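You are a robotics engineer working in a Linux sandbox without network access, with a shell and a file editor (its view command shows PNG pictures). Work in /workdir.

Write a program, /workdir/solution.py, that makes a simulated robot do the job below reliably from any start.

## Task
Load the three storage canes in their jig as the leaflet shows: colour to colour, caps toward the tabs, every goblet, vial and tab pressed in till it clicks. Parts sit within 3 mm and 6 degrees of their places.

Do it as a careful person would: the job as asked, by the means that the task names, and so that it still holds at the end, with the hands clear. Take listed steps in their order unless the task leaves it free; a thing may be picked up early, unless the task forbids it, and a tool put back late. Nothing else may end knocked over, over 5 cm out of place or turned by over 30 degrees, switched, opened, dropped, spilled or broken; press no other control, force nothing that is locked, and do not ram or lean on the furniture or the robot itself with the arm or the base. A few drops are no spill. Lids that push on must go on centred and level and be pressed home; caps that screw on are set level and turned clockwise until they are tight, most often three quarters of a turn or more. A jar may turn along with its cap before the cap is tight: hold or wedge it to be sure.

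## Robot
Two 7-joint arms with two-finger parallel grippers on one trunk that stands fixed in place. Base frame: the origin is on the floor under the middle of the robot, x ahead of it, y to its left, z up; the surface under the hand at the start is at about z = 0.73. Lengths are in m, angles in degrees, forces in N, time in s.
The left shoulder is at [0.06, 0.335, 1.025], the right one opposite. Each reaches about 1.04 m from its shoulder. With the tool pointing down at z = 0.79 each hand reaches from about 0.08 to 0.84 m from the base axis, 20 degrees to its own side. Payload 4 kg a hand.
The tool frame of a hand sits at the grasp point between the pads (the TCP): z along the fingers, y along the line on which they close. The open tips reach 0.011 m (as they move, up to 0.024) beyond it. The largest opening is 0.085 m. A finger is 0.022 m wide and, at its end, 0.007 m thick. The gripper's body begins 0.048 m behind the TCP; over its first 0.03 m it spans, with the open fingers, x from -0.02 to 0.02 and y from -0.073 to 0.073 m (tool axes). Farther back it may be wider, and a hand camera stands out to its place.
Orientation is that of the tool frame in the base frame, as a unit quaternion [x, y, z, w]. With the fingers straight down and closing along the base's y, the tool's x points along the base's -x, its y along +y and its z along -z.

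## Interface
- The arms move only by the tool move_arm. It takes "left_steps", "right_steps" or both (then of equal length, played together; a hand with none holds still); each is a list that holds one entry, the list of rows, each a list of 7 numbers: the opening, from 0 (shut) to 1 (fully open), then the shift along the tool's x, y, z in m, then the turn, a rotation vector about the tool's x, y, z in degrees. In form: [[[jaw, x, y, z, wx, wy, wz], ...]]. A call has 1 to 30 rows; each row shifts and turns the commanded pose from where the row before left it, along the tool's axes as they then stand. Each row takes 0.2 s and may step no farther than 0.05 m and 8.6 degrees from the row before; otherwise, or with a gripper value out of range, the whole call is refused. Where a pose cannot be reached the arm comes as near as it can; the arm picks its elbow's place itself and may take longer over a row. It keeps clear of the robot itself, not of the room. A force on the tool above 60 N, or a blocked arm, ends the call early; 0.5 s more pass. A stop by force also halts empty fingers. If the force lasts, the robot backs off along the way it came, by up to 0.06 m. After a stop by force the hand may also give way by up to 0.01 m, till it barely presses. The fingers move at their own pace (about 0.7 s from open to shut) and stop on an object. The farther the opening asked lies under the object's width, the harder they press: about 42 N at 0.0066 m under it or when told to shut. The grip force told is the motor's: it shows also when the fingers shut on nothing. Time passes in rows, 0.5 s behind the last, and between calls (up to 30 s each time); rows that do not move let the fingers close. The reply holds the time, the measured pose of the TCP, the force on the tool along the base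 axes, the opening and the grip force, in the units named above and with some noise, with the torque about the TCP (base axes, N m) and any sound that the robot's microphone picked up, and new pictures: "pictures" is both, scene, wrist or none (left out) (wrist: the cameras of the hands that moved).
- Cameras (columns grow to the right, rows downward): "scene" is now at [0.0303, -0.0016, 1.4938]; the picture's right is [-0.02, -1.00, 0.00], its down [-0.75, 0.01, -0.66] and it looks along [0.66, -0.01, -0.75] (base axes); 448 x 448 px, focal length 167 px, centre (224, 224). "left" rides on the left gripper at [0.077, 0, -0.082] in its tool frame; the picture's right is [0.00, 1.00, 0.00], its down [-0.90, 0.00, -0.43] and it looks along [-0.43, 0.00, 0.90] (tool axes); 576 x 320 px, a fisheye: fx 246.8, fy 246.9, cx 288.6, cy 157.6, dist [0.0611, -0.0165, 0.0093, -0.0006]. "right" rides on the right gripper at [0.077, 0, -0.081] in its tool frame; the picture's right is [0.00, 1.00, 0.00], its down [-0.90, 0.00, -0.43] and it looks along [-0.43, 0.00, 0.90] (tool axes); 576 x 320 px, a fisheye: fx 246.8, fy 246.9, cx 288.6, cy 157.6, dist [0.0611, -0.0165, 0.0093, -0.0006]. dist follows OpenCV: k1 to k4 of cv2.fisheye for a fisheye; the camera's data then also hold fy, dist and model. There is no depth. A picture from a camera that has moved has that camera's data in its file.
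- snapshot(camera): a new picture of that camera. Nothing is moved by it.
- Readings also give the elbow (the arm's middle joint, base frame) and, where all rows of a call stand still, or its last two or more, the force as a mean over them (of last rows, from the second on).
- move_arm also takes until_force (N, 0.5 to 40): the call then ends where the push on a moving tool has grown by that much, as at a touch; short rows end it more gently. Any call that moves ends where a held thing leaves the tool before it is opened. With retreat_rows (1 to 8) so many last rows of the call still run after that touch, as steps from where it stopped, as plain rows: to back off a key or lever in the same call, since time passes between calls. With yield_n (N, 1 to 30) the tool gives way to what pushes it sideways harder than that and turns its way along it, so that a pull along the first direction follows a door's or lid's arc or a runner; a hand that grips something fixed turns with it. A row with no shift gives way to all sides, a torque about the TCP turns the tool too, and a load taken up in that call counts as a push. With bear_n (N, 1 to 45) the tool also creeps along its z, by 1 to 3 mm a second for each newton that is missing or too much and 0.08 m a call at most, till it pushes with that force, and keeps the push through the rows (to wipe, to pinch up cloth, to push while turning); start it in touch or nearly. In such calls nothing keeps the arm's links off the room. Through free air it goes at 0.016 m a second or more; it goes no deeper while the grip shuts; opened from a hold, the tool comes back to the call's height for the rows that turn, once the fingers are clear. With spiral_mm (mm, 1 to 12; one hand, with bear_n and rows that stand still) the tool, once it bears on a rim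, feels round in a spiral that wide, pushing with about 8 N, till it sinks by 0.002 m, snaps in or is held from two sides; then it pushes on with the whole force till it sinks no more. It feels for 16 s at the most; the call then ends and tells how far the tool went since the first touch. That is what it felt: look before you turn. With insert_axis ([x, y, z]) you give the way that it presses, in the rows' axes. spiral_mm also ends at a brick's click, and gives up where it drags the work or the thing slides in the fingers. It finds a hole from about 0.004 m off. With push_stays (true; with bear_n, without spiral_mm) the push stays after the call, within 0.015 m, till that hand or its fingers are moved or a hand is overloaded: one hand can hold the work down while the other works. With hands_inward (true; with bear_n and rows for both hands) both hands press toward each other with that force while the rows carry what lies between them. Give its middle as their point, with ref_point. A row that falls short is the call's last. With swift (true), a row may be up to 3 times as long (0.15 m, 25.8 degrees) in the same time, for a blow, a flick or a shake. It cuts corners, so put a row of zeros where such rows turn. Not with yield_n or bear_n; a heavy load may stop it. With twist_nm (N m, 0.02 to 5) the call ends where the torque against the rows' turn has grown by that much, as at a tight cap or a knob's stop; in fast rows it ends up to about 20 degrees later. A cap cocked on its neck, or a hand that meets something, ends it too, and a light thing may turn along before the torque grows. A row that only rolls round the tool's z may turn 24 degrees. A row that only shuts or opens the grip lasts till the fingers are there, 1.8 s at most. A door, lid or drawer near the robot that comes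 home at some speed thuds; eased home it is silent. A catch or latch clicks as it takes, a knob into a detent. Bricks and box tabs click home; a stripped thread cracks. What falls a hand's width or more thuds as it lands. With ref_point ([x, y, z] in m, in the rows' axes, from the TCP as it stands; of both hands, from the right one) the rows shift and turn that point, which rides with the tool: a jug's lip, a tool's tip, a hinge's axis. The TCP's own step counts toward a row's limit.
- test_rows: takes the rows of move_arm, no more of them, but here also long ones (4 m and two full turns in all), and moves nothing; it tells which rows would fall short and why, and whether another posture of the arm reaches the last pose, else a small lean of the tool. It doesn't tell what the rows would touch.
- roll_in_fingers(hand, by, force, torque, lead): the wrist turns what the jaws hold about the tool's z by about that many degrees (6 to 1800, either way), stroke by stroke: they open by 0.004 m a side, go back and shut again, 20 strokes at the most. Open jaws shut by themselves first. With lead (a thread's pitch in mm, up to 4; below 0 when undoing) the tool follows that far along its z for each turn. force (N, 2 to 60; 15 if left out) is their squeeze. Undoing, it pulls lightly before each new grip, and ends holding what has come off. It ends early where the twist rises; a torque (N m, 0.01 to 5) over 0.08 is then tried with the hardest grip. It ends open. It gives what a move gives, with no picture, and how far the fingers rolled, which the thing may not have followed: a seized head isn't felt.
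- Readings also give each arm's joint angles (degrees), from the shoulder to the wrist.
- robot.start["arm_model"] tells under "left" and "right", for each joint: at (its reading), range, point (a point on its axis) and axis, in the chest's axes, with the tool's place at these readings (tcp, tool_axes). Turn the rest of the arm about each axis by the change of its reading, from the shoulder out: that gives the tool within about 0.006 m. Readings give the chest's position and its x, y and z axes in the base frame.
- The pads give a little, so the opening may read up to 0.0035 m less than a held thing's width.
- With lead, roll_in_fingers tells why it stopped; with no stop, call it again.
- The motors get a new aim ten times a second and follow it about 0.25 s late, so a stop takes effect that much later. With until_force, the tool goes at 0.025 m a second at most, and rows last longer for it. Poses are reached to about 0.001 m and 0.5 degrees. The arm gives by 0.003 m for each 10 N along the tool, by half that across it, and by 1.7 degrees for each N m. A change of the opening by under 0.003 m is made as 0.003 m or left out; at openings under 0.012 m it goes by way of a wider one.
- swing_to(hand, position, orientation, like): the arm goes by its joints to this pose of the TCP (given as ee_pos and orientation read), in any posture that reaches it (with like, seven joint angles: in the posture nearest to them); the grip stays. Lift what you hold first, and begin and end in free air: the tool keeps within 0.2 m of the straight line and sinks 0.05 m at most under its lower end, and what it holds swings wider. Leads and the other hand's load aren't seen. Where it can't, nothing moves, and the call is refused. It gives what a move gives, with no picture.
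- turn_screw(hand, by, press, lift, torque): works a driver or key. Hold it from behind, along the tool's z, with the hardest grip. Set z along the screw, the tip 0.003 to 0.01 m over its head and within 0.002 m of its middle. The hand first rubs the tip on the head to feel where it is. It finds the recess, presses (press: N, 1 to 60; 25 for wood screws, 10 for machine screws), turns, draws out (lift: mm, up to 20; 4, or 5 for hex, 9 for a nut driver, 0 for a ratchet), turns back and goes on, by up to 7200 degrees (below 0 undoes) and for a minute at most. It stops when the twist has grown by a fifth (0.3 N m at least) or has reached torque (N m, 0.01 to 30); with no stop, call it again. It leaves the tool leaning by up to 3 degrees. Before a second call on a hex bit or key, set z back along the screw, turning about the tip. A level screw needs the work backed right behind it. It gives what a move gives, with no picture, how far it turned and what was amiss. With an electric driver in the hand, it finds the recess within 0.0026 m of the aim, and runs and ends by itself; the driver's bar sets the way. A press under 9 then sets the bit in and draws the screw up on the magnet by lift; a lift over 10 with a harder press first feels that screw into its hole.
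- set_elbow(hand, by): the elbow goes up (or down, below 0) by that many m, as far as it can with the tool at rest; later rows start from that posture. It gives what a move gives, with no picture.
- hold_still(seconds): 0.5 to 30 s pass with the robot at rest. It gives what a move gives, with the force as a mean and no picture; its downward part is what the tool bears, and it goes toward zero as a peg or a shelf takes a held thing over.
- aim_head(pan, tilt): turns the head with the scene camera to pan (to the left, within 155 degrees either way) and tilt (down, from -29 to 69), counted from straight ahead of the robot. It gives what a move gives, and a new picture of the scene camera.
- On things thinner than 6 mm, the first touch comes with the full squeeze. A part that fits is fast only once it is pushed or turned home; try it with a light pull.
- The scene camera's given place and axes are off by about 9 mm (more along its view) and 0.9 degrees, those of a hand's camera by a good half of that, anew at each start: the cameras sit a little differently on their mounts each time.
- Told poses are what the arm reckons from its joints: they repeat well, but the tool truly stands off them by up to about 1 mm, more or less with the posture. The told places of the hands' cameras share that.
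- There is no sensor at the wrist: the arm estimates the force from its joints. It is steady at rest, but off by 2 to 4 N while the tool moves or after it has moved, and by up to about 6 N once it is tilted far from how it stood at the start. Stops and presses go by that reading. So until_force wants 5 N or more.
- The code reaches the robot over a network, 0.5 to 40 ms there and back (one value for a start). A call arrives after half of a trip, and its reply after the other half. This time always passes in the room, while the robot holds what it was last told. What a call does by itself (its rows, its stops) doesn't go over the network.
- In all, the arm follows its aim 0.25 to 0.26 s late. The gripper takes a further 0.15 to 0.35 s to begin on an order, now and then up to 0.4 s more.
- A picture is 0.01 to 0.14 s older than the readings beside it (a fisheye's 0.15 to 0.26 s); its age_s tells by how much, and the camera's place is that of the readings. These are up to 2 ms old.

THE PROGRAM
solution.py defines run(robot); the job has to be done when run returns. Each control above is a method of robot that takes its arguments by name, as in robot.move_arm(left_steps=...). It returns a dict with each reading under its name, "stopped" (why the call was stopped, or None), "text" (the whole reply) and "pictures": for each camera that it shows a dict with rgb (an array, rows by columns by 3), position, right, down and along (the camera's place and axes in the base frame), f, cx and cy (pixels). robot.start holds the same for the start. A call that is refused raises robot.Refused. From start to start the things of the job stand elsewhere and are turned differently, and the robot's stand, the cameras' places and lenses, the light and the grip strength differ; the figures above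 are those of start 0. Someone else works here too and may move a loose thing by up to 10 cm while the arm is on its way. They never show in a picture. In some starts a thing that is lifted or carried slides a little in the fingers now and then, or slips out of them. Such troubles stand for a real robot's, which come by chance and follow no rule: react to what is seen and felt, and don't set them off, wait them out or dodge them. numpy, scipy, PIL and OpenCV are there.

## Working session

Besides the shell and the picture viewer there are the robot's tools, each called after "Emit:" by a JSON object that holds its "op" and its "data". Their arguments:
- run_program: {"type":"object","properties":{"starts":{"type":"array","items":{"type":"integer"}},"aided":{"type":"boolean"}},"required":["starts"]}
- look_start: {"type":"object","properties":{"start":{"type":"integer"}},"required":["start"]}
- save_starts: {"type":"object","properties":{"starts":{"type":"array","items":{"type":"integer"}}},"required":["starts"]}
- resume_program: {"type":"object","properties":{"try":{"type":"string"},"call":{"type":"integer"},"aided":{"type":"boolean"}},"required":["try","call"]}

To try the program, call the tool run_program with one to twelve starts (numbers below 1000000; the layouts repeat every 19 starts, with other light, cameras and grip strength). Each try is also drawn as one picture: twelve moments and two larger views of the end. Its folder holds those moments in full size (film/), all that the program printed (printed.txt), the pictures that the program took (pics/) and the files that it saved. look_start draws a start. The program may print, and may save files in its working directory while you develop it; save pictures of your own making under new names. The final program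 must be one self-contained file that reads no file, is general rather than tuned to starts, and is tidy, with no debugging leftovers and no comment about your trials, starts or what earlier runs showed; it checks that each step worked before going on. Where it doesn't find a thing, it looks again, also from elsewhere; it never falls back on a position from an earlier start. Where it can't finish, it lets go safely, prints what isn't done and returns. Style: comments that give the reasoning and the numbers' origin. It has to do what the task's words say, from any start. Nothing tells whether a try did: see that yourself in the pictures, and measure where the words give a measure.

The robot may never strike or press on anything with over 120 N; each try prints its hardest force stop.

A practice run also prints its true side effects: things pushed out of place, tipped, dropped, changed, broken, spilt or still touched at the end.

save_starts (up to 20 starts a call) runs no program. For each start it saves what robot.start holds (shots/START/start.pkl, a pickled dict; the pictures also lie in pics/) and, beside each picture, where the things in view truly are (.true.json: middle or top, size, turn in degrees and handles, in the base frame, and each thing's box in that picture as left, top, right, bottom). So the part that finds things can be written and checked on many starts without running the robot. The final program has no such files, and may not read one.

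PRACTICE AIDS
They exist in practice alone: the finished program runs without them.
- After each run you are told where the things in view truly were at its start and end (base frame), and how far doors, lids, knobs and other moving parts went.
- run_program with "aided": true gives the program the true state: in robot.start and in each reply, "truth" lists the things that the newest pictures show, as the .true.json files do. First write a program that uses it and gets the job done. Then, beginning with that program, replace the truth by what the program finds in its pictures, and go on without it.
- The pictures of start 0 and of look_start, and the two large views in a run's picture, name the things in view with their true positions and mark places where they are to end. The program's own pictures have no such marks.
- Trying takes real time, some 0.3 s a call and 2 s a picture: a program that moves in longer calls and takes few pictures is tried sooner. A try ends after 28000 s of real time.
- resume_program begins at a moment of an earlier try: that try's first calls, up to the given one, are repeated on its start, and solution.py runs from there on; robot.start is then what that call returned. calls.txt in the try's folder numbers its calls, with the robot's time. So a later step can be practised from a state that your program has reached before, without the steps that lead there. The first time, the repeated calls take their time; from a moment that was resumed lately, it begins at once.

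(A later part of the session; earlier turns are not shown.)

```bash
cd /workdir && sed -n 420,900p solution.py
```

```text
    def on_level(self, pixels, height):
        """Where the rays of pixels meet a level plane."""
        rays = self.rays(pixels)
        return self.eye + rays * ((height - self.eye[2]) / np.minimum(rays[..., 2:], -1e-3))

    def within(self, pixels, margin=3):
        """Pixels inside the frame and inside the lens's circle, some 275 px in radius."""
        rows, columns = self.picture["rgb"].shape[:2]
        return ((pixels.min(-1) >= margin) & (pixels[..., 0] < columns - margin)
                & (pixels[..., 1] < rows - margin)
                & (np.linalg.norm(pixels - self.middle, axis=-1) < 275 - margin))

    def sees(self, points, scene=()):
        """Which points lie in the picture, behind neither the fingers nor the given scene."""
        flat = points.reshape(-1, 3)
        free = cast([self.fingers, *scene], self.eye, unit(flat - self.eye))[1] < 0
        return (free & self.within(self.project(flat))).reshape(points.shape[:-1])

    def sample(self, pixels, image=None):
        """Interpolated values of the picture, or of a map of its size, at pixels."""
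        image = self.rgb if image is None else image
        flat = pixels.reshape(-1, 2).astype(np.float32)
        padded = np.resize(flat, (len(flat) // 1024 + 1, 1024, 2))  # remap limits a row's length
        values = cv2.remap(image, padded, None, cv2.INTER_LINEAR)
        return values.reshape(-1, *image.shape[2:])[:len(flat)].reshape(
            pixels.shape[:-1] + image.shape[2:])

    def colours_at(self, points):
        return self.sample(self.project(points))


# ---------------------------------------------------------------- fitting shapes to pictures

def outline(view, shape, frame, scene):
    """Where a shape should show colour edges: points, pixels, outward normals, inner colours."""
    points, tangents, first, second, rim = shape.edge_samples
    sight = apply(inverse(frame), view.eye) - points
    keep = rim | (((first * sight).sum(1) > 0) != ((second * sight).sum(1) > 0))
    points, tangents = apply(frame, points[keep]), tangents[keep] @ frame[:3, :3].T
    pixels = view.project(points)
    step = view.project(points + 1e-4 * tangents) - pixels
    normals = unit(step)[:, ::-1] * (1, -1)
    keep = view.within(pixels, 5)
    points, pixels, normals = points[keep], pixels[keep], normals[keep]

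    # An edge counts where the model has one colour for 2 px on one side and another on the other.
    probes = pixels[:, None] + np.array([-2, -0.4, 0.4, 2])[:, None] * normals[:, None]
    scene = [(shape, frame), view.fingers, *view.load, *scene]
    colour, owner = cast(scene, view.eye, view.rays(probes).reshape(-1, 3))
    colour, owner = np.minimum(colour, OTHER).reshape(-1, 4), owner.reshape(-1, 4)
    rank = np.where(owner == 0, colour, NOTHING)
    flip = rank[:, 2] < rank[:, 1]
    inner = np.minimum(rank[:, 1], rank[:, 2])
    keep = ((colour[:, 0] == colour[:, 1]) & (colour[:, 2] == colour[:, 3])
            & (colour[:, 1] != colour[:, 2]) & (inner < OTHER) & (owner != 1).all(1))
    normals[flip] *= -1
    return points[keep], pixels[keep], normals[keep], inner[keep]


def find_edges(view, pixels, normals, colours, reach):
    """How far along its normal each expected edge truly lies (px), and whether it was found."""
    offsets = np.arange(-reach - 2, reach + 2.1, 0.5)
    line = pixels[:, None] + offsets[:, None] * normals[:, None]
    sideways = normals[:, None, ::-1] * (1, -1)
    profile = sum(view.sample(line + k * sideways) for k in (-0.8, 0, 0.8)) / 3
    like = np.zeros(profile.shape[:2])
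    for colour in np.unique(colours):
        like[colours == colour] = likeness(profile[colours == colour], colour)

    # The colour tells which edge it is; the steepest change of the picture tells where it is.
    slope = np.linalg.norm(profile[:, 2:] - profile[:, :-2], axis=2)
    before, here, after = slope[:, 2:-4], slope[:, 3:-3], slope[:, 4:-2]
    contrast = np.maximum(like[:, :-8], like[:, 1:-7]) - like[:, 8:]
    offsets = offsets[4:-4]
    merit = np.sqrt(here) * contrast * np.exp(-0.5 * (offsets / reach) ** 2)
    merit[(here < before) | (here < after) | (contrast < 0.3)] = 0
    best = merit.argmax(1)
    rows = np.arange(len(best))
    a, b, c = before[rows, best], here[rows, best], after[rows, best]
    peak = np.clip((c - a) / (2 * (2 * b - a - c) + 1e-6), -0.5, 0.5)
    return offsets[best] + 0.5 * peak, merit[rows, best] > 0


def edge_equations(view, shape, frame, scene, reach):
    """Found edge points, the pixel shift per metre of each, their misses, and the number sought."""
    points, pixels, normals, colours = outline(view, shape, frame, scene)
    if not len(points):
        return points, points, np.zeros(0), 0
    miss, found = find_edges(view, pixels, normals, colours, reach)
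    gradient = np.stack([((view.project(points + 1e-5 * axis) - pixels) * normals).sum(1) / 1e-5
                         for axis in (X, Y, Z)], 1)
    return points[found], gradient[found], miss[found], len(points)


def motion_jacobian(points, gradient, frame):
    """Pixel shifts for a small shift and turn (m, rad) of points about a frame, in its axes."""
    return np.hstack([gradient @ frame[:3, :3],
                      np.cross(points - frame[:3, 3], gradient) @ frame[:3, :3]])


def nudge(step):
    return pose(step[:3], Rotation.from_rotvec(step[3:6]).as_matrix())


def spread(mm, degrees):
    """Standard deviations of a pose along and about its own axes, in m and rad."""
    return np.concatenate([np.broadcast_to(mm, 3) * MM, np.radians(np.broadcast_to(degrees, 3))])


def robust_solve(jacobian, miss, sigma, moved, reach):
    """Least squares in which stray edges fade out; sigma ties the sum of steps to the start."""
    step = np.zeros(len(sigma))
    for scale in np.geomspace(max(reach / 2, 0.5), max(reach / 6, 0.35), 5):
        # Neighbouring samples share their errors, so each counts as if good to 1 px only.
        weight = 1 / (1 + ((miss - jacobian @ step) / scale) ** 2) ** 2
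        step = np.linalg.solve(jacobian.T @ (jacobian * weight[:, None]) + np.diag(sigma ** -2.0),
                               jacobian.T @ (weight * miss) - moved / sigma ** 2)
    return step


def fit(shape, frame, views, sigma, scene=(), reaches=(8, 5, 3, 2), about=None):
    """Moves a shape till its outline lies on the views' edges; also gives the share that do.

    sigma tells how far it may move along and about its own axes, or those of the given pose.
    """
    moved, quality = np.zeros(6), 0.0
    pivot = np.eye(4) if about is None else inverse(frame) @ about
    for reach in reaches:
        equations = [edge_equations(view, shape, frame, scene, reach) for view in views]
        if sum(len(e[2]) for e in equations) < 8:
            return frame, 0.0
        points, gradient, miss = (np.concatenate([e[k] for e in equations]) for k in range(3))
        jacobian = motion_jacobian(points, gradient, frame @ pivot)
        step = robust_solve(jacobian, miss, sigma, moved, reach)
        frame, moved = frame @ pivot @ nudge(step) @ inverse(pivot), moved + step
        quality = np.exp(-0.5 * ((miss - jacobian @ step) / 0.8) ** 2).sum() / sum(
            e[3] for e in equations)
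    return frame, quality


def fit_jig_and_camera(camera, jig, views):
    """Fits the jig's place and the camera's seat together, from views turned different ways."""
    sigma = np.concatenate([spread((20, 20, 0.01), (0.01, 0.01, 5)), spread(8, 1)])
    moved, quality, camera.error = np.zeros(12), 0.0, np.eye(4)
    for reach in (16, 14, 10, 7, 5, 3, 3):
        rows, misses, sought = [], [], 0
        for view in views:
            points, gradient, miss, count = edge_equations(view, JIG, jig, (), reach)
            rows.append(np.hstack([motion_jacobian(points, gradient, jig),
                                   -motion_jacobian(points, gradient, view.place)]))
            misses.append(miss)
            sought += count
        jacobian, miss = np.vstack(rows), np.concatenate(misses)
        step = robust_solve(jacobian, miss, sigma, moved, reach)
        jig, camera.error = jig @ nudge(step[:6]), camera.error @ nudge(step[6:])
        moved += step
        quality = (np.abs(miss - jacobian @ step) < 1.5).sum() / max(sought, 1)
    return quality, jig, camera.error


def calibrate(camera, jig, views):
    """The jig's pose once the camera is fitted to it; None if the two don't agree.

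    Rails repeat every 46 mm and a rough pose may be 20 mm off, so the fit starts from several
    places. A true fit has over 0.65 of the edges in place, a false one under 0.5.
    """
    # The bench is some 3/4 of each picture: its grey sets the white balance and the brightness.
    pixels = np.vstack([view.picture["rgb"][20:200:4, 80:500:4].reshape(-1, 3) for view in views])
    camera.gain = (BENCH_GREY / np.median(pixels, 0)).astype(np.float32)
    fits = []
    for x, y in itertools.product((0, 14 * MM, -14 * MM), repeat=2):
        fits.append(fit_jig_and_camera(camera, jig @ pose((x, y, 0)), views))
        if fits[-1][0] > 0.65:
            break
    quality, jig, camera.error = max(fits, key=lambda result: result[0])
    return jig if quality > 0.5 else None


# ---------------------------------------------------------------- the arms

# Shoulders from the task; link lengths from the joints' points in robot.start["arm_model"].
SHOULDER = {"left": np.array([0.06, 0.335, 1.025]), "right": np.array([0.06, -0.335, 1.025])}
UPPER_ARM, FOREARM, HAND = 0.4208, 0.3143, 0.3095
JOINT_SIGNS = {"left": np.array([-1, 1, 1, 1, 1, 1, 1]),
               "right": np.array([1, 1, -1, 1, -1, 1, -1])}
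# Just inside the joints' ranges, and clear of a straight elbow or wrist.
JOINT_LOW = np.array([-172, -1, -172, 21, -172, 14, -172])
JOINT_HIGH = np.array([172, 124, 172, 144, 172, 116, 172])
FULL_OPENING = 0.085
NO_LOAD = np.zeros((0, 3))
DOWN = pose(axes=np.diag([-1.0, 1.0, -1.0]))    # fingers down, the camera on the robot's side
# High over the bench's near corners, out of the other arm's way; a wall stands on the right.
PARKED = {"left": laid((0.36, 0.55, 1.05), 180) @ DOWN,
          "right": laid((0.38, -0.37, 1.05), 180) @ DOWN}


def other_side(side):
    return "left" if side == "right" else "right"


def about_z(angle):
    c, s = math.cos(angle), math.sin(angle)
    return np.array([[c, -s, 0], [s, c, 0], [0, 0, 1]])


def about_y(angle):
    c, s = math.cos(angle), math.sin(angle)
    return np.array([[c, 0, s], [0, 1, 0], [-s, 0, c]])


def joints_for(side, tool, swivel):
    """Joint angles for a tool pose, the elbow swung inward from upright; None out of reach."""
    wrist = tool[:3, 3] - HAND * tool[:3, 2] - SHOULDER[side]
    span = np.linalg.norm(wrist)
    if not 0.2 < span < UPPER_ARM + FOREARM:
        return None
    ahead = wrist / span
    up = unit(Z - ahead * ahead[2])
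    inward = np.cross(up, ahead) * (1 if side == "right" else -1)
    cosine = (UPPER_ARM ** 2 + span ** 2 - FOREARM ** 2) / (2 * UPPER_ARM * span)
    swivel = math.radians(swivel)
    links = [cosine * ahead
             + math.sqrt(1 - cosine ** 2) * (math.cos(swivel) * up + math.sin(swivel) * inward)]
    links += [unit(wrist - UPPER_ARM * links[0]), tool[:3, 2]]

    # Each pair of joints, a roll and a bend, points the next link.
    axes, angles = np.eye(3), []
    for link in links:
        x, y, z = link @ axes
        angles += [math.atan2(y, x), math.acos(min(1.0, max(-1.0, z)))]
        axes = axes @ about_z(angles[-2]) @ about_y(angles[-1])
    x, y, _ = -tool[:3, 0] @ axes
    return np.degrees([*angles, math.atan2(y, x)]) * JOINT_SIGNS[side]


def links_at(side, joints):
    """Elbow, wrist and tool pose at these joint angles."""
    angles = np.radians(joints * JOINT_SIGNS[side])
    axes, points = np.eye(3), [SHOULDER[side]]
    for k, length in enumerate((UPPER_ARM, FOREARM, HAND)):
        axes = axes @ about_z(angles[2 * k]) @ about_y(angles[2 * k + 1])
        points.append(points[-1] + length * axes[:, 2])
    return points[1], points[2], pose(points[3], axes @ about_z(angles[6] + math.pi))


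def blend(start, end, share):
    """The pose a share of the way from one pose to another."""
    rotation = Rotation.from_matrix(start[:3, :3].T @ end[:3, :3]).as_rotvec()
    return pose(start[:3, 3] + share * (end[:3, 3] - start[:3, 3]),
                start[:3, :3] @ Rotation.from_rotvec(share * rotation).as_matrix())


@functools.lru_cache(maxsize=None)
def hand_points(opening_mm):
    return np.vstack([gripper_shape(opening_mm).skin, WRIST.skin])


def riding_points(opening, load=NO_LOAD):
    """Points of the hand and its load, in the tool's frame."""
    return np.vstack([hand_points(round(opening / MM)), load])


class Room:
    """Keeps the arms off the furniture, which stands fixed round the jig."""

    def __init__(self, jig):
        self.origin = jig[:3, 3]

    def clear(self, side, joints, points, margin, travelling):
        """Whether the links, and points that ride with the tool, are free at these angles."""
        elbow, wrist, tool = links_at(side, joints)
        # The housings of elbow and wrist stand about 70 mm out from the links' lines.
        if FURNITURE.depth(np.array([elbow, wrist]) - self.origin).min() < 0.062 + 2 * margin:
            return False
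        # The robot won't bring an arm nearer to its trunk or to the parked hand than about this.
        if (math.hypot(*elbow[:2]) < 0.1 or math.hypot(*wrist[:2]) < 0.22
                or math.dist(wrist[:2], PARKED[other_side(side)][:2, 3]) < 0.17):
            return False
        riding = apply(tool, points) - self.origin
        return (FURNITURE.depth(riding).min() > margin
                and not (travelling and CLUTTER.depth(riding).min() < 0))

    def posture(self, side, tool, points, travelling=False, margin=10 * MM, spare=4):
        """Joint angles that reach a pose freely, the elbow a little inward if it can; or None.

        Plans keep a margin and some spare degrees, so that a corrected pose can still be reached.
        """
        for swivel in (15, 30, 0, 45):
            joints = joints_for(side, tool, swivel)
            if (joints is not None
                    and np.minimum(joints - JOINT_LOW, JOINT_HIGH - joints).min() > spare
                    and self.clear(side, joints, points, margin, travelling)):
                return joints
        return None

    def hover_over(self, tool, opening, load=NO_LOAD):
        """The pose above another from which to travel. A load stays low, in case it slips out."""
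        riding, rise = apply(tool, riding_points(opening, load)) - self.origin, 0.02
        for _ in range(3):
            rise += max(0, (0.01 if len(load) else 0.028) - CLUTTER.depth(riding + rise * Z).min())
        return shifted(tool, rise * Z)

    def route(self, side, start, end, points):
        """Postures to pass between two others, drawn up toward a high one as little as will do."""
        def free(a, b):
            count = int(np.abs(b - a).max() / 4) + 4
            return all(self.clear(side, a + (b - a) * k / count, points, 5 * MM, True)
                       for k in range(1, count))

        routes = [[]]
        for share, outward in itertools.product((0.1, 0.2, 0.4, 0.7, 1), (0.3, 1)):
            high = joints_for(side, laid((0.42, outward * SHOULDER[side][1], 1.02), 180) @ DOWN, 15)
            first, middle, last = (joints + share * (high - joints) * (np.arange(7) < 6)
                                   for joints in (start, (start + end) / 2, end))
            routes += [[middle], [first, last]]
        for vias in routes:
            if all(map(free, [start, *vias], [*vias, end])):
                return [*vias, end]
        return None


class Arm:
    """One arm with its gripper and camera. Rows are relative, so it keeps the commanded pose."""

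    def __init__(self, robot, side):
        self.robot, self.side, self.reading = robot, side, robot.start
        self.camera = Camera(robot.start["pictures"][side], self.told)
        self.aim, self.jaw, self.sounds = self.told, FULL_OPENING, ""

    def read(self, name):
        return np.array(self.reading[f"{self.side}_{name}"], float)

    def note(self, reading):
        self.reading = reading
        self.sounds += reading["text"].partition("heard:")[2].partition("\n")[0]

    @property
    def told(self):
        return pose(self.read("ee_pos"), Rotation.from_quat(self.read("orientation")).as_matrix())

    @property
    def tool(self):
        return self.camera.base @ self.told

    @property
    def joints(self):
        return self.read("joint angles")

    @property
    def width(self):
        return float(self.read("width"))

    @property
    def force(self):
        mean = self.reading.get(f"{self.side}_mean force")
        return self.read("force") if mean is None else np.array(mean)

    @property
    def clicked(self):
        """Whether a part has snapped in, and not popped out again, since sounds were cleared."""
        return self.sounds.rfind("snap") > self.sounds.rfind("pop")

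    def move(self, target, step=0.03, rest=0, **options):
        """Goes straight to a pose and waits for rest rows. Tells whether nothing stopped it."""
        start = self.aim
        count = math.ceil(max(np.linalg.norm(target[:3, 3] - start[:3, 3]) / step,
                              turn_between(start, target) / 8) - 1e-6)
        poses = [blend(start, target, min(1, k / max(count, 1))) for k in range(count + rest + 1)]
        rows = []
        for before, after in zip(poses, poses[1:]):
            change = inverse(before) @ after
            rotation = Rotation.from_matrix(change[:3, :3]).as_rotvec(degrees=True)
            rows.append([self.jaw / FULL_OPENING, *change[:3, 3].round(7).tolist(),
                         *rotation.round(5).tolist()])
        for first in range(0, len(rows), 30):       # a call takes 30 rows of 8.6 degrees at most
            steps = {f"{self.side}_steps": [rows[first:first + 30]]}
            self.note(self.robot.move_arm(**steps, **options))
            if self.reading["stopped"]:
                self.aim = self.tool
                return False
        self.aim = poses[-1]
        return True

    def move_by(self, offset, **options):
        return self.move(shifted(self.aim, offset), **options)

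    def set_jaw(self, opening):
        if 0 < abs(opening - self.jaw) < 4 * MM:    # the jaws don't make changes under 3 mm
            self.set_jaw(opening + 10 * MM)
        self.jaw = min(float(opening), FULL_OPENING)
        self.move(self.aim, rest=1)

    def swing(self, joints, splits=2):
        """Goes by the joints to a posture; a swing that is refused as too wide is halved."""
        target = links_at(self.side, joints)[2]
        try:
            self.note(self.robot.swing_to(
                hand=self.side, position=target[:3, 3].tolist(), like=joints.tolist(),
                orientation=Rotation.from_matrix(target[:3, :3]).as_quat().tolist()))
        except self.robot.Refused:
            return (splits > 0 and self.swing((self.joints + joints) / 2, splits - 1)
                    and self.swing(joints, splits - 1))
        self.aim = self.tool if self.reading["stopped"] else self.camera.base @ target
        return not self.reading["stopped"]

    def travel(self, room, target, load=NO_LOAD):
        """Goes high over the bench to a pose, with a load given by points in the tool's frame."""
        points = riding_points(self.width, load)
        end = room.posture(self.side, target, points)
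        if end is None:
            end = room.posture(self.side, target, points, margin=4 * MM, spare=0)
        route = None if end is None else room.route(self.side, self.joints, end, points)
        return route is not None and all(map(self.swing, route))

    def look(self):
        """A picture, after a rest: pictures lag by up to 0.26 s and the arm by as much."""
        self.move(self.aim, rest=1)
        picture = self.robot.snapshot(camera=self.side)["pictures"][self.side]
        return View(picture, self.camera, self.width)



# ---------------------------------------------------------------- finding things

PITCH = 2 * MM      # of the maps of the bench: a sixth of a part's width
TRUE_FIT = 0.4      # true fits have 0.55 to 0.9 of their edges in place, chance ones under 0.4
TRAY_SPREAD = spread((5, 5, 0.01), (0.01, 0.01, 3))
KINDS = ("cane", "goblet", "vial", "tab")
TUBES = ("goblet", "vial")


def level_grid(low, high, pitch, height):
    """Points of a level plane, indexed by x and then y."""
    x, y = np.meshgrid(np.arange(low[0], high[0], pitch), np.arange(low[1], high[1], pitch),
                       indexing="ij")
    return np.stack([x, y, np.full_like(x, height)], -1)


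def find_jig(views):
    """The jig's rough pose from its six coloured blocks and three dark rails; None if unseen."""
    pitch = 4 * MM
    grid = level_grid((0.2, -0.7), (1.0, 0.7), pitch, BENCH_Z + 22 * MM)
    best, best_score = None, 0.6
    for view in views:
        rgb, seen = view.colours_at(grid), view.sees(grid)
        maps = {colour: cv2.blur(likeness(rgb, colour) * seen, (3, 3))
                for colour in (*COLOURS, DARK)}
        for yaw in np.arange(-120, -59, 1.5):
            def shown(colour, x, y):
                dx, dy, _ = apply(turn(Z, yaw), np.array([x, y, 0]) * MM) / pitch
                return cv2.warpAffine(maps[colour], np.array([[1, 0, -dy], [0, 1, -dx]]),
                                      grid.shape[1::-1])
            blocks = sum(shown(colour, x, y) for colour, y in RAIL_Y.items() for x in (-150, 150))
            rails = sum(shown(DARK, x, y) - shown(DARK, x, y - 23)
                        for y in RAIL_Y.values() for x in (-100, 0, 100))
            score = blocks / 6 + rails / 27
            at = np.unravel_index(score.argmax(), score.shape)
            if score[at] > best_score:
                best, best_score = laid((*grid[at][:2], BENCH_Z), yaw), score[at]
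    return best


def best_matches(terms, yaws, count):
    """The best places of a pattern on maps, as (score, cell, yaw), 12 mm apart at least.

    Each term is a map, points of the pattern (x, y in mm) and the weight of the map's mean there.
    """
    best = np.full(terms[0][0].shape, -np.inf, np.float32)
    best_yaw = np.zeros(best.shape)
    for yaw in yaws:
        score = 0
        for values, points, weight in terms:
            cells = np.array(points) @ turn(Z, yaw)[:2, :2].T * MM / PITCH
            half = int(np.abs(cells).max()) + 1
            kernel = np.zeros((2 * half + 1,) * 2, np.float32)
            np.add.at(kernel, tuple(np.round(cells + half).astype(int).T), weight / len(cells))
            score = score + cv2.filter2D(values, -1, kernel, borderType=cv2.BORDER_CONSTANT)
        best_yaw[score > best] = yaw
        best = np.maximum(best, score)
    matches = []
    for _ in range(count):
```

```bash
cd /workdir && sed -n 900,1380p solution.py
```

```text
    for _ in range(count):
        cell = np.unravel_index(best.argmax(), best.shape)
        matches.append((best[cell], cell, best_yaw[cell]))
        cv2.circle(best, (int(cell[1]), int(cell[0])), round(12 * MM / PITCH), -1e9, -1)
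    return matches


def row(first, last, y=(0,)):
    return [(x, side) for x in np.arange(first, last + 0.1, 2) for side in y]


def colour_maps(view, scene):
    """Per pixel: its likeness to red, blue, green and pink, and whether that tells of loose parts.

    It doesn't on the fingers and the leaflet, nor where a known thing has that colour.
    """
    rows, columns = view.rgb.shape[:2]
    pixels = np.stack(np.meshgrid(np.arange(0.5, columns, 2), np.arange(0.5, rows, 2)), -1)
    colour, owner = cast([view.fingers, *scene], view.eye, view.rays(pixels).reshape(-1, 3))
    blind = (owner == 0) | (colour == PRINTED) | ~view.within(pixels).ravel()
    usable = np.stack([~blind & (colour != c) & (colour > GREEN if c == PINK else True)
                       for c in range(4)], -1)
    usable = cv2.erode(usable.reshape(*pixels.shape[:2], 4).astype(np.float32), np.ones((3, 3)))
    usable = cv2.resize(usable, (columns, rows), interpolation=cv2.INTER_NEAREST)
    shown = np.stack([likeness(view.rgb, c) for c in range(4)], -1).astype(np.float32)
    # The blurred rim of a red thing looks pink too.
    shown[..., PINK] *= 1 - cv2.dilate(shown[..., RED].copy(), np.ones((3, 3)))
    return shown, usable


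class ColourHull:
    """Where the views agree on a colour. A point inside a coloured part has it in all of them."""

    HEIGHTS = np.arange(4, 29, 4) * MM      # from a tube on the bench to one on the rails

    def __init__(self, views, low, high, scene):
        self.floor = level_grid(low, high, PITCH, BENCH_Z)
        self.points = self.floor[:, :, None] + self.HEIGHTS[:, None] * Z
        votes = np.zeros((*self.points.shape[:-1], 4), np.float32)
        voters = np.full_like(votes, 0.1)
        for view in views:
            shown, usable = colour_maps(view, scene)
            distance = np.linalg.norm(self.floor - view.eye, axis=-1)
            near = (distance < 0.48) & view.within(view.project(self.floor), -20)
            pixels = view.project(self.points[near])
            weight = (0.25 / distance[near, None, None]) ** 2
            votes[near] += weight * view.sample(pixels, shown * usable)
            voters[near] += weight * view.sample(pixels, usable)
        self.share = votes / voters

    def plan(self, colour):
        return self.share[..., colour].max(2)

    def height(self, place, colour):
        """The height at which a colour is best agreed on near a place."""
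        near = np.linalg.norm(self.floor[..., :2] - place[:2], axis=-1) < 7 * MM
        weight = (self.share[near][..., colour] ** 4).sum(0) + 1e-9
        return BENCH_Z + weight @ self.HEIGHTS / weight.sum()

    def axis(self, cell, yaw, ends, colours):
        """The pose of a long part at a cell, sloped by the heights at two places along it (mm)."""
        level = laid(self.floor[cell], yaw)
        a, b = (apply(level, x * MM * X) for x in ends)
        a[2], b[2] = self.height(a, colours[0]), self.height(b, colours[1])
        return along(a - ends[0] * MM * unit(b - a), b - a)

    def erase(self, part):
        near = np.linalg.norm(self.floor - part.frame[:3, 3], axis=-1) < 0.17
        local = apply(inverse(part.frame), self.points[near].reshape(-1, 3))
        inside = (part.shape.depth(local) < 2.5 * MM).reshape(near.sum(), -1).any(1)
        for colour in {part.colour, PINK}:
            self.share[..., colour][tuple(np.argwhere(near)[inside].T)] = 0


class Part:
    """A cane, goblet, vial or tab: its pose, how well that fits, and grasps that failed on it."""

    def __init__(self, kind, colour, frame=None):
        self.kind, self.colour, self.frame, self.quality = kind, colour, frame, 0.0
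        self.shape, self.failures = SHAPES[kind, colour], []
        self.half_length = self.shape.corners[:, 0].max()

    @property
    def item(self):
        return self.shape, self.frame

    def gap_to(self, shape, frame):
        """About how near the part comes to another thing."""
        return shape.depth(apply(inverse(frame) @ self.frame, self.shape.skin)).min()


def nearest_views(views, frame, count):
    """The views that show a place best: near and with no finger in the way."""
    place = frame[:3, 3]
    showing = [view for view in views if view.sees(place[None])[0]]
    return sorted(showing, key=lambda view: np.linalg.norm(view.eye - place))[:count]


def cap_cue(frame, views):
    """How much a goblet's cap end shows a white cylinder: a bright crest between darker flanks."""
    contrasts = []
    for view in views:
        crest = apply(frame, np.outer((39, 41, 43), MM * X))
        across = unit(np.cross(frame[:3, 0], crest - view.eye))
        points = crest[:, None] + np.arange(-9, 10)[:, None] * MM * across[:, None]
        if view.sees(points).all():
            white = view.colours_at(points).min(-1).mean(0)
            contrasts.append(1 - max(white[:6].min(), white[13:].min()) / (white[6:13].max() + 1))
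    return 2 * np.mean(contrasts) if contrasts else 0.0


def tab_surface():
    """Points that tile a tab, their normals, and their areas in mm2; the label's are negative."""
    rows = []
    for normal in (X, -X, Y, -Y, Z, -Z):
        size, weight = (np.array([10, 13, 17]), -0.5) if normal is Z else (TAB_SIZE, 1)
        counts = np.where(normal, 1, size // 2)
        cells = np.array(list(itertools.product(*((np.arange(n) + 0.5) / n - 0.5 for n in counts))))
        area = weight * np.prod(np.where(normal, 1, size / counts))
        rows += [((cell + normal / 2) * size * MM, normal, area) for cell in cells]
    return tuple(np.array(column) for column in zip(*rows))


TAB_SURFACE = tab_surface()
# Three lines on a tab's underside: in its slot, which is 3 mm by 8.5 mm, and either side of it.
SLOT_LINES = np.array([(x, y, -8.5) for x in (0, 3.8, -3.8) for y in (-2.5, 0, 2.5)]) * MM


def colour_evidence(view, colour, place, scene):
    """A map of pixels round a place: 1 for a colour that nothing known explains, -1 for none."""
    pixels = np.mgrid[-45:46, -45:46].reshape(2, -1).T + view.project(place).astype(int)
    pixels = pixels[view.within(pixels)]
    known, owner = cast([view.fingers, *scene], view.eye, view.rays(pixels))
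    evidence, (u, v) = np.zeros(view.rgb.shape[:2], np.float32), pixels.T
    shown = 2 * likeness(view.rgb[v, u], colour) - 1
    evidence[v, u] = np.minimum(shown, known != colour) * (owner != 0)
    return evidence


def tab_scores(colour, frames, views, scene):
    """How much colour a tab explains in each of some poses, in mm2 a view; a dark slot adds to it.

    A tab is nearly a cube, so its outline hardly tells which face is up; its label and slot do.
    """
    points, normals, areas = TAB_SURFACE
    axes, middles = np.array(frames)[:, :3, :3], np.array(frames)[:, :3, 3]
    surface, slot = (middles[:, None] + local @ axes.transpose(0, 2, 1)
                     for local in (points, SLOT_LINES))
    total = 0
    for view in views:
        evidence = colour_evidence(view, colour, middles.mean(0), scene)
        sight = np.einsum("hi,hij->hj", unit(view.eye - middles), axes)
        shown = np.maximum(sight @ normals.T, 0) * areas
        total += (shown * view.sample(view.project(surface), evidence)).sum(1)
        inside, *beside = view.colours_at(slot).max(-1).reshape(-1, 3, 3).mean(2).T
        darkness = ramp(inside / (np.minimum(*beside) + 1), 0.9, 0.5)
        total += np.maximum(-sight[:, 2], 0) * (120 * darkness - 30)
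    return total / len(views)


def tab_poses(colour, place, views, scene):
    """The likeliest poses of a tab that rests on a face within 8 mm of a place, no two alike."""
    shifts = [(x, y, 0) for x, y in itertools.product(np.linspace(-8 * MM, 8 * MM, 9), repeat=2)]
    ways = []
    for face, quarters in ((np.eye(4), 2), (turn(X, 180), 2), (turn(X, 90), 4), (turn(Y, 90), 4)):
        height = max(place[2], BENCH_Z + np.abs(face[2, :3]) @ TAB_SIZE * MM / 2)
        ways += [[shifted(laid((*place[:2], height), 90 * quarter + yaw) @ face, shift)
                  for yaw in range(0, 90, 18) for shift in shifts] for quarter in range(quarters)]
    scores = tab_scores(colour, sum(ways, []), views, scene).reshape(len(ways), -1)
    return [ways[k][scores[k].argmax()] for k in np.argsort(-scores.max(1))[:4]]


# Turns a goblet round about the middle of its coloured length.
END_FOR_END = pose(-6.25 * MM * X) @ turn(Z, 180) @ pose(6.25 * MM * X)
# How far a rough pose may be off, in mm and degrees; a tube's roll means nothing.
ROUGH = {"cane": spread(5, (20, 2, 2)), "goblet": spread(5, (0.01, 5, 5)),
         "vial": spread(4, (0.01, 8, 10)), "tab": spread(2, 6)}


def best_fit(part, rough, views, scene):
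    """Fits a part in all the ways in which it might fill a rough pose: the best and its quality."""
    def fits(frames, views, *reaches):
        return [fit(part.shape, way, views, ROUGH[part.kind], scene, *reaches) for way in frames]

    def above_ground(result):
        """Clips sunk into the bench or the plate can't be missed, so they would fit too well."""
        corners = apply(result[0], part.shape.corners)
        height = min(shape.depth(apply(inverse(frame), corners)).min()
                     for shape, frame in scene if shape in (BENCH, JIG))
        return result[1] * ramp(height, -12 * MM, -3 * MM)

    if part.kind == "cane":
        ways = [rough @ turn(Z, end) @ pose(5 * MM * Z) @ turn(X, roll) @ pose(-5 * MM * Z)
                for end in (0, 180) for roll in (0, 45, -45, 90, -90, 180)]
        likely = sorted(fits(ways, views[:4], (6, 3)), key=above_ground)[-4:]
        return max(fits([frame for frame, _ in likely], views), key=above_ground)
    if part.kind == "goblet":
        return max(fits([rough, rough @ END_FOR_END], views),
                   key=lambda result: result[1] + cap_cue(result[0], views))
    if part.kind == "tab":
        level = spread(2, (0.01, 0.01, 6))
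        frames, qualities = zip(*(
            fit(part.shape, way, views, level, scene, (4, 3, 2), pose(way[:3, 3]))
            for way in [rough, *tab_poses(part.colour, rough[:3, 3], views, scene)]))
        scores = tab_scores(part.colour, frames, views, scene)
        best = np.argmax(scores + 60 * np.array(qualities))
        frame, quality = fits([frames[best]], views, (4, 3, 2, 2))[0]
        return frame, quality * ramp(scores[best], 20, 50)
    return fits([rough], views)[0]


def candidates(hull, kind, colour, count):
    """Rough poses of parts of one kind and colour."""
    plan = hull.plan(colour)
    if kind == "cane":
        terms = [(plan, row(-144, 144, (-2, 2)), 1), (plan, row(-144, 144, (-18, 18)), -0.5)]
        yaws = np.arange(0, 180, 1.5)
    elif kind == "goblet":
        terms = [(plan, row(-38, 38, (-2, 2)), 1), (plan, row(-38, 38, (-14, 14)), -0.5)]
        yaws = np.arange(0, 180, 4)
    elif kind == "vial":
        terms = [(plan, row(14, 20, (-2, 0, 2)), 0.6), (plan, row(-6, 4), -0.4),
                 (hull.plan(PINK), row(-17, -15, (-2, 0, 2)), 0.5)]
        yaws = np.arange(0, 360, 6)
    else:       # with its label up, a tab shows colour on half of its area only
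        terms, yaws = [(plan, row(-6, 6, (-6, -3, 0, 3, 6)), 2)], np.arange(0, 90, 15)
    for score, cell, yaw in best_matches(terms, yaws, count):
        if score < 0.4:
            break
        if kind == "cane":
            yield hull.axis(cell, yaw, (-100, 100), (colour, colour)) @ pose(-3 * MM * Z)
        elif kind == "goblet":
            yield hull.axis(cell, yaw, (-28, 28), (colour, colour)) @ pose(6.25 * MM * X)
        elif kind == "vial":
            yield hull.axis(cell, yaw, (-16.6, 16.7), (PINK, colour))
        else:
            yield pose((*hull.floor[cell][:2], hull.height(hull.floor[cell], colour)))


def overlap(part, other):
    """Whether two parts would run through each other."""
    local = apply(inverse(other.frame) @ part.frame, part.shape.skin)
    return (other.shape.depth(local) < 0).mean() > 0.08


def find_parts(views, low, high, scene, wanted):
    """Loose parts in an area, the large kinds first; wanted tells how many of each to look for."""
    hull, found = ColourHull(views, low, high, scene), []
    for kind, colour in itertools.product(KINDS, COLOURS):
        count, fitted = wanted.get((kind, colour), 0), []
        spares = 4 if count and kind != "cane" else 0     # other things share a small part's colour
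        for rough in candidates(hull, kind, colour, count + spares):
            part, chosen = Part(kind, colour), nearest_views(views, rough, 5)
            if chosen:
                others = scene + [other.item for other in found]
                part.frame, part.quality = best_fit(part, rough, chosen, others)
                fitted.append(part)
        for part in sorted(fitted, key=lambda part: -part.quality):
            if (count and part.quality > TRUE_FIT
                    and not any(overlap(part, other) for other in found)):
                found.append(part)
                hull.erase(part)
                count -= 1
    return found


def find_trays(views, low, high, scene):
    """The trays that stand in an area, as (shape, pose): pale tops with darker rims round them."""
    trays = []
    for shape, height in zip(TRAYS, (4, 4, 12)):
        grid = level_grid(low, high, PITCH, BENCH_Z + height * MM)
        total, weight = np.zeros(grid.shape[:2]), np.full(grid.shape[:2], 1e-3)
        for view in views:
            pixels = view.project(grid)
            bright = np.log(view.rgb.sum(-1) + 40)
            relief = np.clip(bright - cv2.GaussianBlur(bright, (0, 0), 6), -0.12, 0.12)
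            near = view.within(pixels, 12) * (0.25 / np.linalg.norm(grid - view.eye, axis=-1)) ** 4
            total, weight = total + near * view.sample(pixels, relief), weight + near
        relief = (total / weight).astype(np.float32)
        for other, frame in scene + trays:
            if other is not BENCH:
                floor = apply(inverse(frame), grid - (height - 1) * MM * Z)
                relief[other.depth(floor) < 4 * MM] = 0
        inside, outside = [], []
        for top in shape.solids:
            if top.colour == PALE and abs(top.centre[2] / MM - height) < 1:
                points, _, first, second, _ = Shape([top], 4 * MM).edge_samples
                upper = (first + second)[:, 2] > 0.5
                outward = (first + second)[upper, :2]
                inside += list(points[upper, :2] / MM - 3 * outward)
                outside += list(points[upper, :2] / MM + 3 * outward)
        fits = [fit(shape, laid((*grid[cell][:2], BENCH_Z), yaw),
                    nearest_views(views, pose(grid[cell]), 6), TRAY_SPREAD, scene + trays)
                for _, cell, yaw in best_matches([(relief, inside, 1), (relief, outside, -1)],
                                                 np.arange(-44, 45, 2), 2)]
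        frame, quality = max(fits, key=lambda result: result[1])
        if quality > 0.3:
            trays.append((shape, frame))
    return trays


# ---------------------------------------------------------------- planning grasps
# Costs are rough marks for the risk of a move: 0 for a grasp in the open, 4 for a second handling.

PAD = 11 * MM               # half a finger's width
LEAST_GAP = 0.8 * MM        # about the error of a fitted pose
RELEASE = 10 * MM           # by which the jaws open to let a seated part go


class Obstacles:
    """A scene as a hand from above meets it: all below a thing counts as that thing."""

    def __init__(self, scene):
        self.planes, boxes = [], []
        for shape, frame in scene:
            for solid in shape.solids:
                planes, corners = solid.planes @ inverse(frame), apply(frame, solid.corners)
                planes = planes[planes[:, 2] > -0.3]
                # A gap above a surface counts threefold: a touch from above is felt and harmless.
                self.planes.append(planes * (1 + 2 * planes[:, 2:3] ** 4))
                boxes.append((corners.min(0) - Z, corners.max(0)))
        self.low, self.high = np.array(boxes).transpose(1, 0, 2)

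    def clearance(self, points, limit=5 * MM):
        """How near each row of points comes to anything, up to a limit."""
        flat = points.reshape(-1, 3)
        gaps = np.full(len(flat), limit)
        low, high = self.low - limit, self.high + limit
        for k in np.flatnonzero(((low < flat.max(0)) & (high > flat.min(0))).all(1)):
            near = np.flatnonzero(flat[:, 2] < high[k, 2])
            for axis in (0, 1):
                near = near[(flat[near, axis] > low[k, axis]) & (flat[near, axis] < high[k, axis])]
            depth = (self.planes[k][:, :3] @ flat[near].T + self.planes[k][:, 3:]).max(0)
            gaps[near] = np.minimum(gaps[near], depth)
        return gaps.reshape(points.shape[:-1]).min(-1)

    def cost(self, points):
        gap = self.clearance(points)
        return np.where(gap < LEAST_GAP, np.inf, 3 * ramp(gap, 4 * MM, LEAST_GAP) ** 2)


@functools.lru_cache(maxsize=None)
def finger_sweep(width, opening):
    """Points in the tool's frame on the undersides of all that the fingers cross as they shut."""
    inner, outer, across = width / 2, opening / 2, np.linspace(-PAD, PAD, 9)
    points = [(x, y, 0) for x in across for y in np.linspace(inner, outer + 7.2 * MM, 7)]
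    points += [(x, outer + y * MM, -6.3 * MM) for x in across for y in (10.5, 13.5)]
    points += [(x, y, z * MM) for x in (-PAD, PAD) for z in (-6.3, -13, -21, -30)
               for y in np.linspace(inner, outer + 13.5 * MM, 5)]
    points = np.array(points) + fingertip(width) * Z
    return np.vstack([points, points * (1, -1, 1)])


def hand_body(opening):
    """Points of the hand behind its pads."""
    points = hand_points(round(opening / MM))
    return points[points[:, 2] < -12 * MM]


# A way to pinch a part, in its frame and in mm: a pose between the two contacts with y along the
# closing line and z pointing into the part; the part's width there; points that the pads should
# cover and how many make a full hold; the pads' shifts along x and depths along z to try; its
# cost; whether the part can be seated when held so.
Pinch = collections.namedtuple("Pinch", "frame width contacts full offsets dips cost seats")
# The tool's pose as the jaws start to shut, and its pose in the part's frame once they have.
Grasp = collections.namedtuple("Grasp", "cost tool grip width opening seats")


def pinch_frame(point, closing, down):
    return pose(np.array(point) * MM, np.column_stack([np.cross(closing, down), closing, down]))


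def patch(xs, zs):
    return np.array([(x, 0, z) for x in xs for z in zs]) * MM


def lowest(up, *axes):
    """Of some axes and their opposites, the one that points down most."""
    return max([sign * axis for axis in axes for sign in (1, -1)], key=lambda axis: -axis @ up)


def tube_pinches(part, up):
    half = round(part.half_length / MM)
    offsets = np.linspace(-half, half, 15).round()
    level = unit(np.cross(up, X))
    down = np.cross(level, X)
    for roll in (0, 10, -10, 20, -20, 30, -30):
        yield Pinch(turn(X, roll) @ pinch_frame((0, 0, 0), level, down), 2 * RADIUS,
                    patch(range(-half, half + 1), [0]), 19, offsets, (4.5, 3, 1.8),
                    (roll / 22) ** 2, True)
    if part.kind == "vial":     # it also fits between the jaws end to end, up to 25 degrees askew
        for skew in (0, 8, -8, 16, -16, 25, -25):
            c, s = math.cos(math.radians(skew)), math.sin(math.radians(skew))
            spots = np.array([-1, 1]) * (half * abs(s) - RADIUS * c) if skew else range(-4, 5, 2)
            yield Pinch(pinch_frame((0, 0, 0), c * X + s * level, down),
                        round(2 * half * c + 2 * RADIUS * abs(s)), patch(spots, [0]), len(spots),
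                        range(-10, 11, 2), (4.5, 3, 1.8), 1 + (skew / 25) ** 2, False)


def tab_pinches(part, up):
    for k, closing in enumerate(np.eye(3)):
        frame = pinch_frame((0, 0, 0), closing, lowest(up, *np.delete(np.eye(3), k, 0)))
        face = (np.abs(frame[:3, [0, 2]]).T @ TAB_SIZE - 2) / 2
        yield Pinch(frame, TAB_SIZE[k], patch(*(np.linspace(-h, h, 5) for h in face)), 14,
                    range(-10, 11, 2), (5, 3.5, 2, 0, -2), 0, k == 1)


def cane_pinches(part, up):
    """Across a pair of clips, or along a clip: held so, the cane can be rolled upright."""
    for x in CLIPS[1:]:
        cost = (x / 65) ** 2        # the cane's weight twists a grip away from its middle
        yield Pinch(pinch_frame((x, 0, 6.4), Y, lowest(up, Z)), 16.4,
                    patch((-4, 0, 4), range(-6, 7, 2)), 15, (0, 5, -5), (7, 5, 2, -1, -2.5),
                    cost, True)
        for down in (-Z, Y, -Y):
            frame = pinch_frame((x, 0, 6.4), X, down)
            clips = np.array([(x, y, z) for y in (-7.5, 7.5) for z in np.arange(0.5, 13, 1.5)]) * MM
            yield Pinch(frame, 10, apply(inverse(frame), clips), 10, range(-15, 16, 3),
                        (7, 4, 2, 0, -3), cost + 0.3, True)


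PINCHES = {"cane": cane_pinches, "goblet": tube_pinches, "vial": tube_pinches, "tab": tab_pinches}
SKEWS = {"cane": (), "goblet": (22, -22, 45, -45), "vial": (22, -22, 45, -45),
         "tab": (14, -14, 28, -28)}
# The room left beside a part for either finger, in mm, and its cost.
SLACKS = np.array([(6, 6, 0), (4, 4, 0.2), (2.5, 2.5, 0.8), (1.3, 1.3, 2.2), (2, 6, 1), (6, 2, 1),
                   (1.2, 4, 2), (4, 1.2, 2), (1.2, 10, 2.5), (10, 1.2, 2.5)])


def skewed(frame, skew):
    """A pose turned about the upright line through its origin."""
    return laid(frame[:3, 3], skew) @ pose(axes=frame[:3, :3])


def grasps_at(part, pinch, lean, skew, obstacles):
    """The grasps along one pinch at one lean and skew that hold the part with the fingers free."""
    width, tilt, frame = pinch.width * MM, turn(Y, lean), skewed(part.frame, skew)
    askew = math.radians(abs(skew))
    openings = width / math.cos(askew) + 2 * PAD * math.tan(askew) + SLACKS[:, :2].sum(1) * MM
    asides = np.outer(SLACKS[:, 0] - SLACKS[:, 1], Y) * MM / 2
    sweeps = np.array([finger_sweep(width, opening) for opening in openings]) + asides[:, None]
    held = []
    for offset, dip in itertools.product([0] if skew else pinch.offsets, pinch.dips):
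        # The pads' lowest corner goes as deep as the dip.
        tips = pose((offset * MM, 0, dip * MM - PAD * abs(tilt[2, 0]))) @ tilt
        x, _, z = apply(inverse(tips), pinch.contacts).T
        hold = min(1, ramp(np.minimum(PAD - np.abs(x), -z), 0, 3 * MM).sum() / pinch.full)
        if hold > 0.2:
            held.append((5 * (1 - hold) ** 2 + (offset / 40) ** 2,
                         pinch.seats and hold > 0.5 and not skew,
                         pinch.frame @ tips @ pose(-fingertip(width) * Z)))
    if not held:
        return
    costs = obstacles.cost(np.array([apply(frame @ grip, sweeps) for *_, grip in held]))
    for (cost, seats, grip), options in zip(held, costs + SLACKS[:, 2]):
        k = options.argmin()
        tool = frame @ grip @ pose(asides[k])
        # A grasp like one that has failed is likely to fail again.
        cost += options[k] + sum(3 for failed in part.failures
                                 if abs(failed[:3, 1] @ tool[:3, 1]) > 0.97
                                 and np.linalg.norm(failed[:3, 3] - tool[:3, 3]) < 7 * MM)
        if cost < np.inf:
            for flip in (np.eye(4), turn(Z, 180)):
                yield Grasp(cost, tool @ flip, grip @ flip, width, openings[k], seats)


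def free_grasps(part, obstacles):
    """All grasps of a part as it lies, the cheapest first; dear ones are worked out on demand.

    With room round it, a part can also be taken askew: it turns into line as the jaws shut.
    """
    skews = [0] + [skew for skew in SKEWS[part.kind] if obstacles.clearance(
        apply(skewed(part.frame, skew), part.shape.skin) + 2 * MM * Z) > 0]
    groups, waiting = [], []
    for pinch, lean, skew in itertools.product(PINCHES[part.kind](part, part.frame[2, :3]),
                                               range(-50, 51, 10), skews):
        axes = (part.frame @ pinch.frame @ turn(Y, lean))[:3, :3]
        slant = angle_between(axes[:, 2], -Z)
        if slant < 52 and abs(axes[2, 1]) < 0.65 and (not skew or pinch.width < 20):
            cost = pinch.cost + (slant / 45) ** 2 + (3 + abs(skew) / 30 if skew else 0)
            groups.append((cost, pinch, lean, skew))
```

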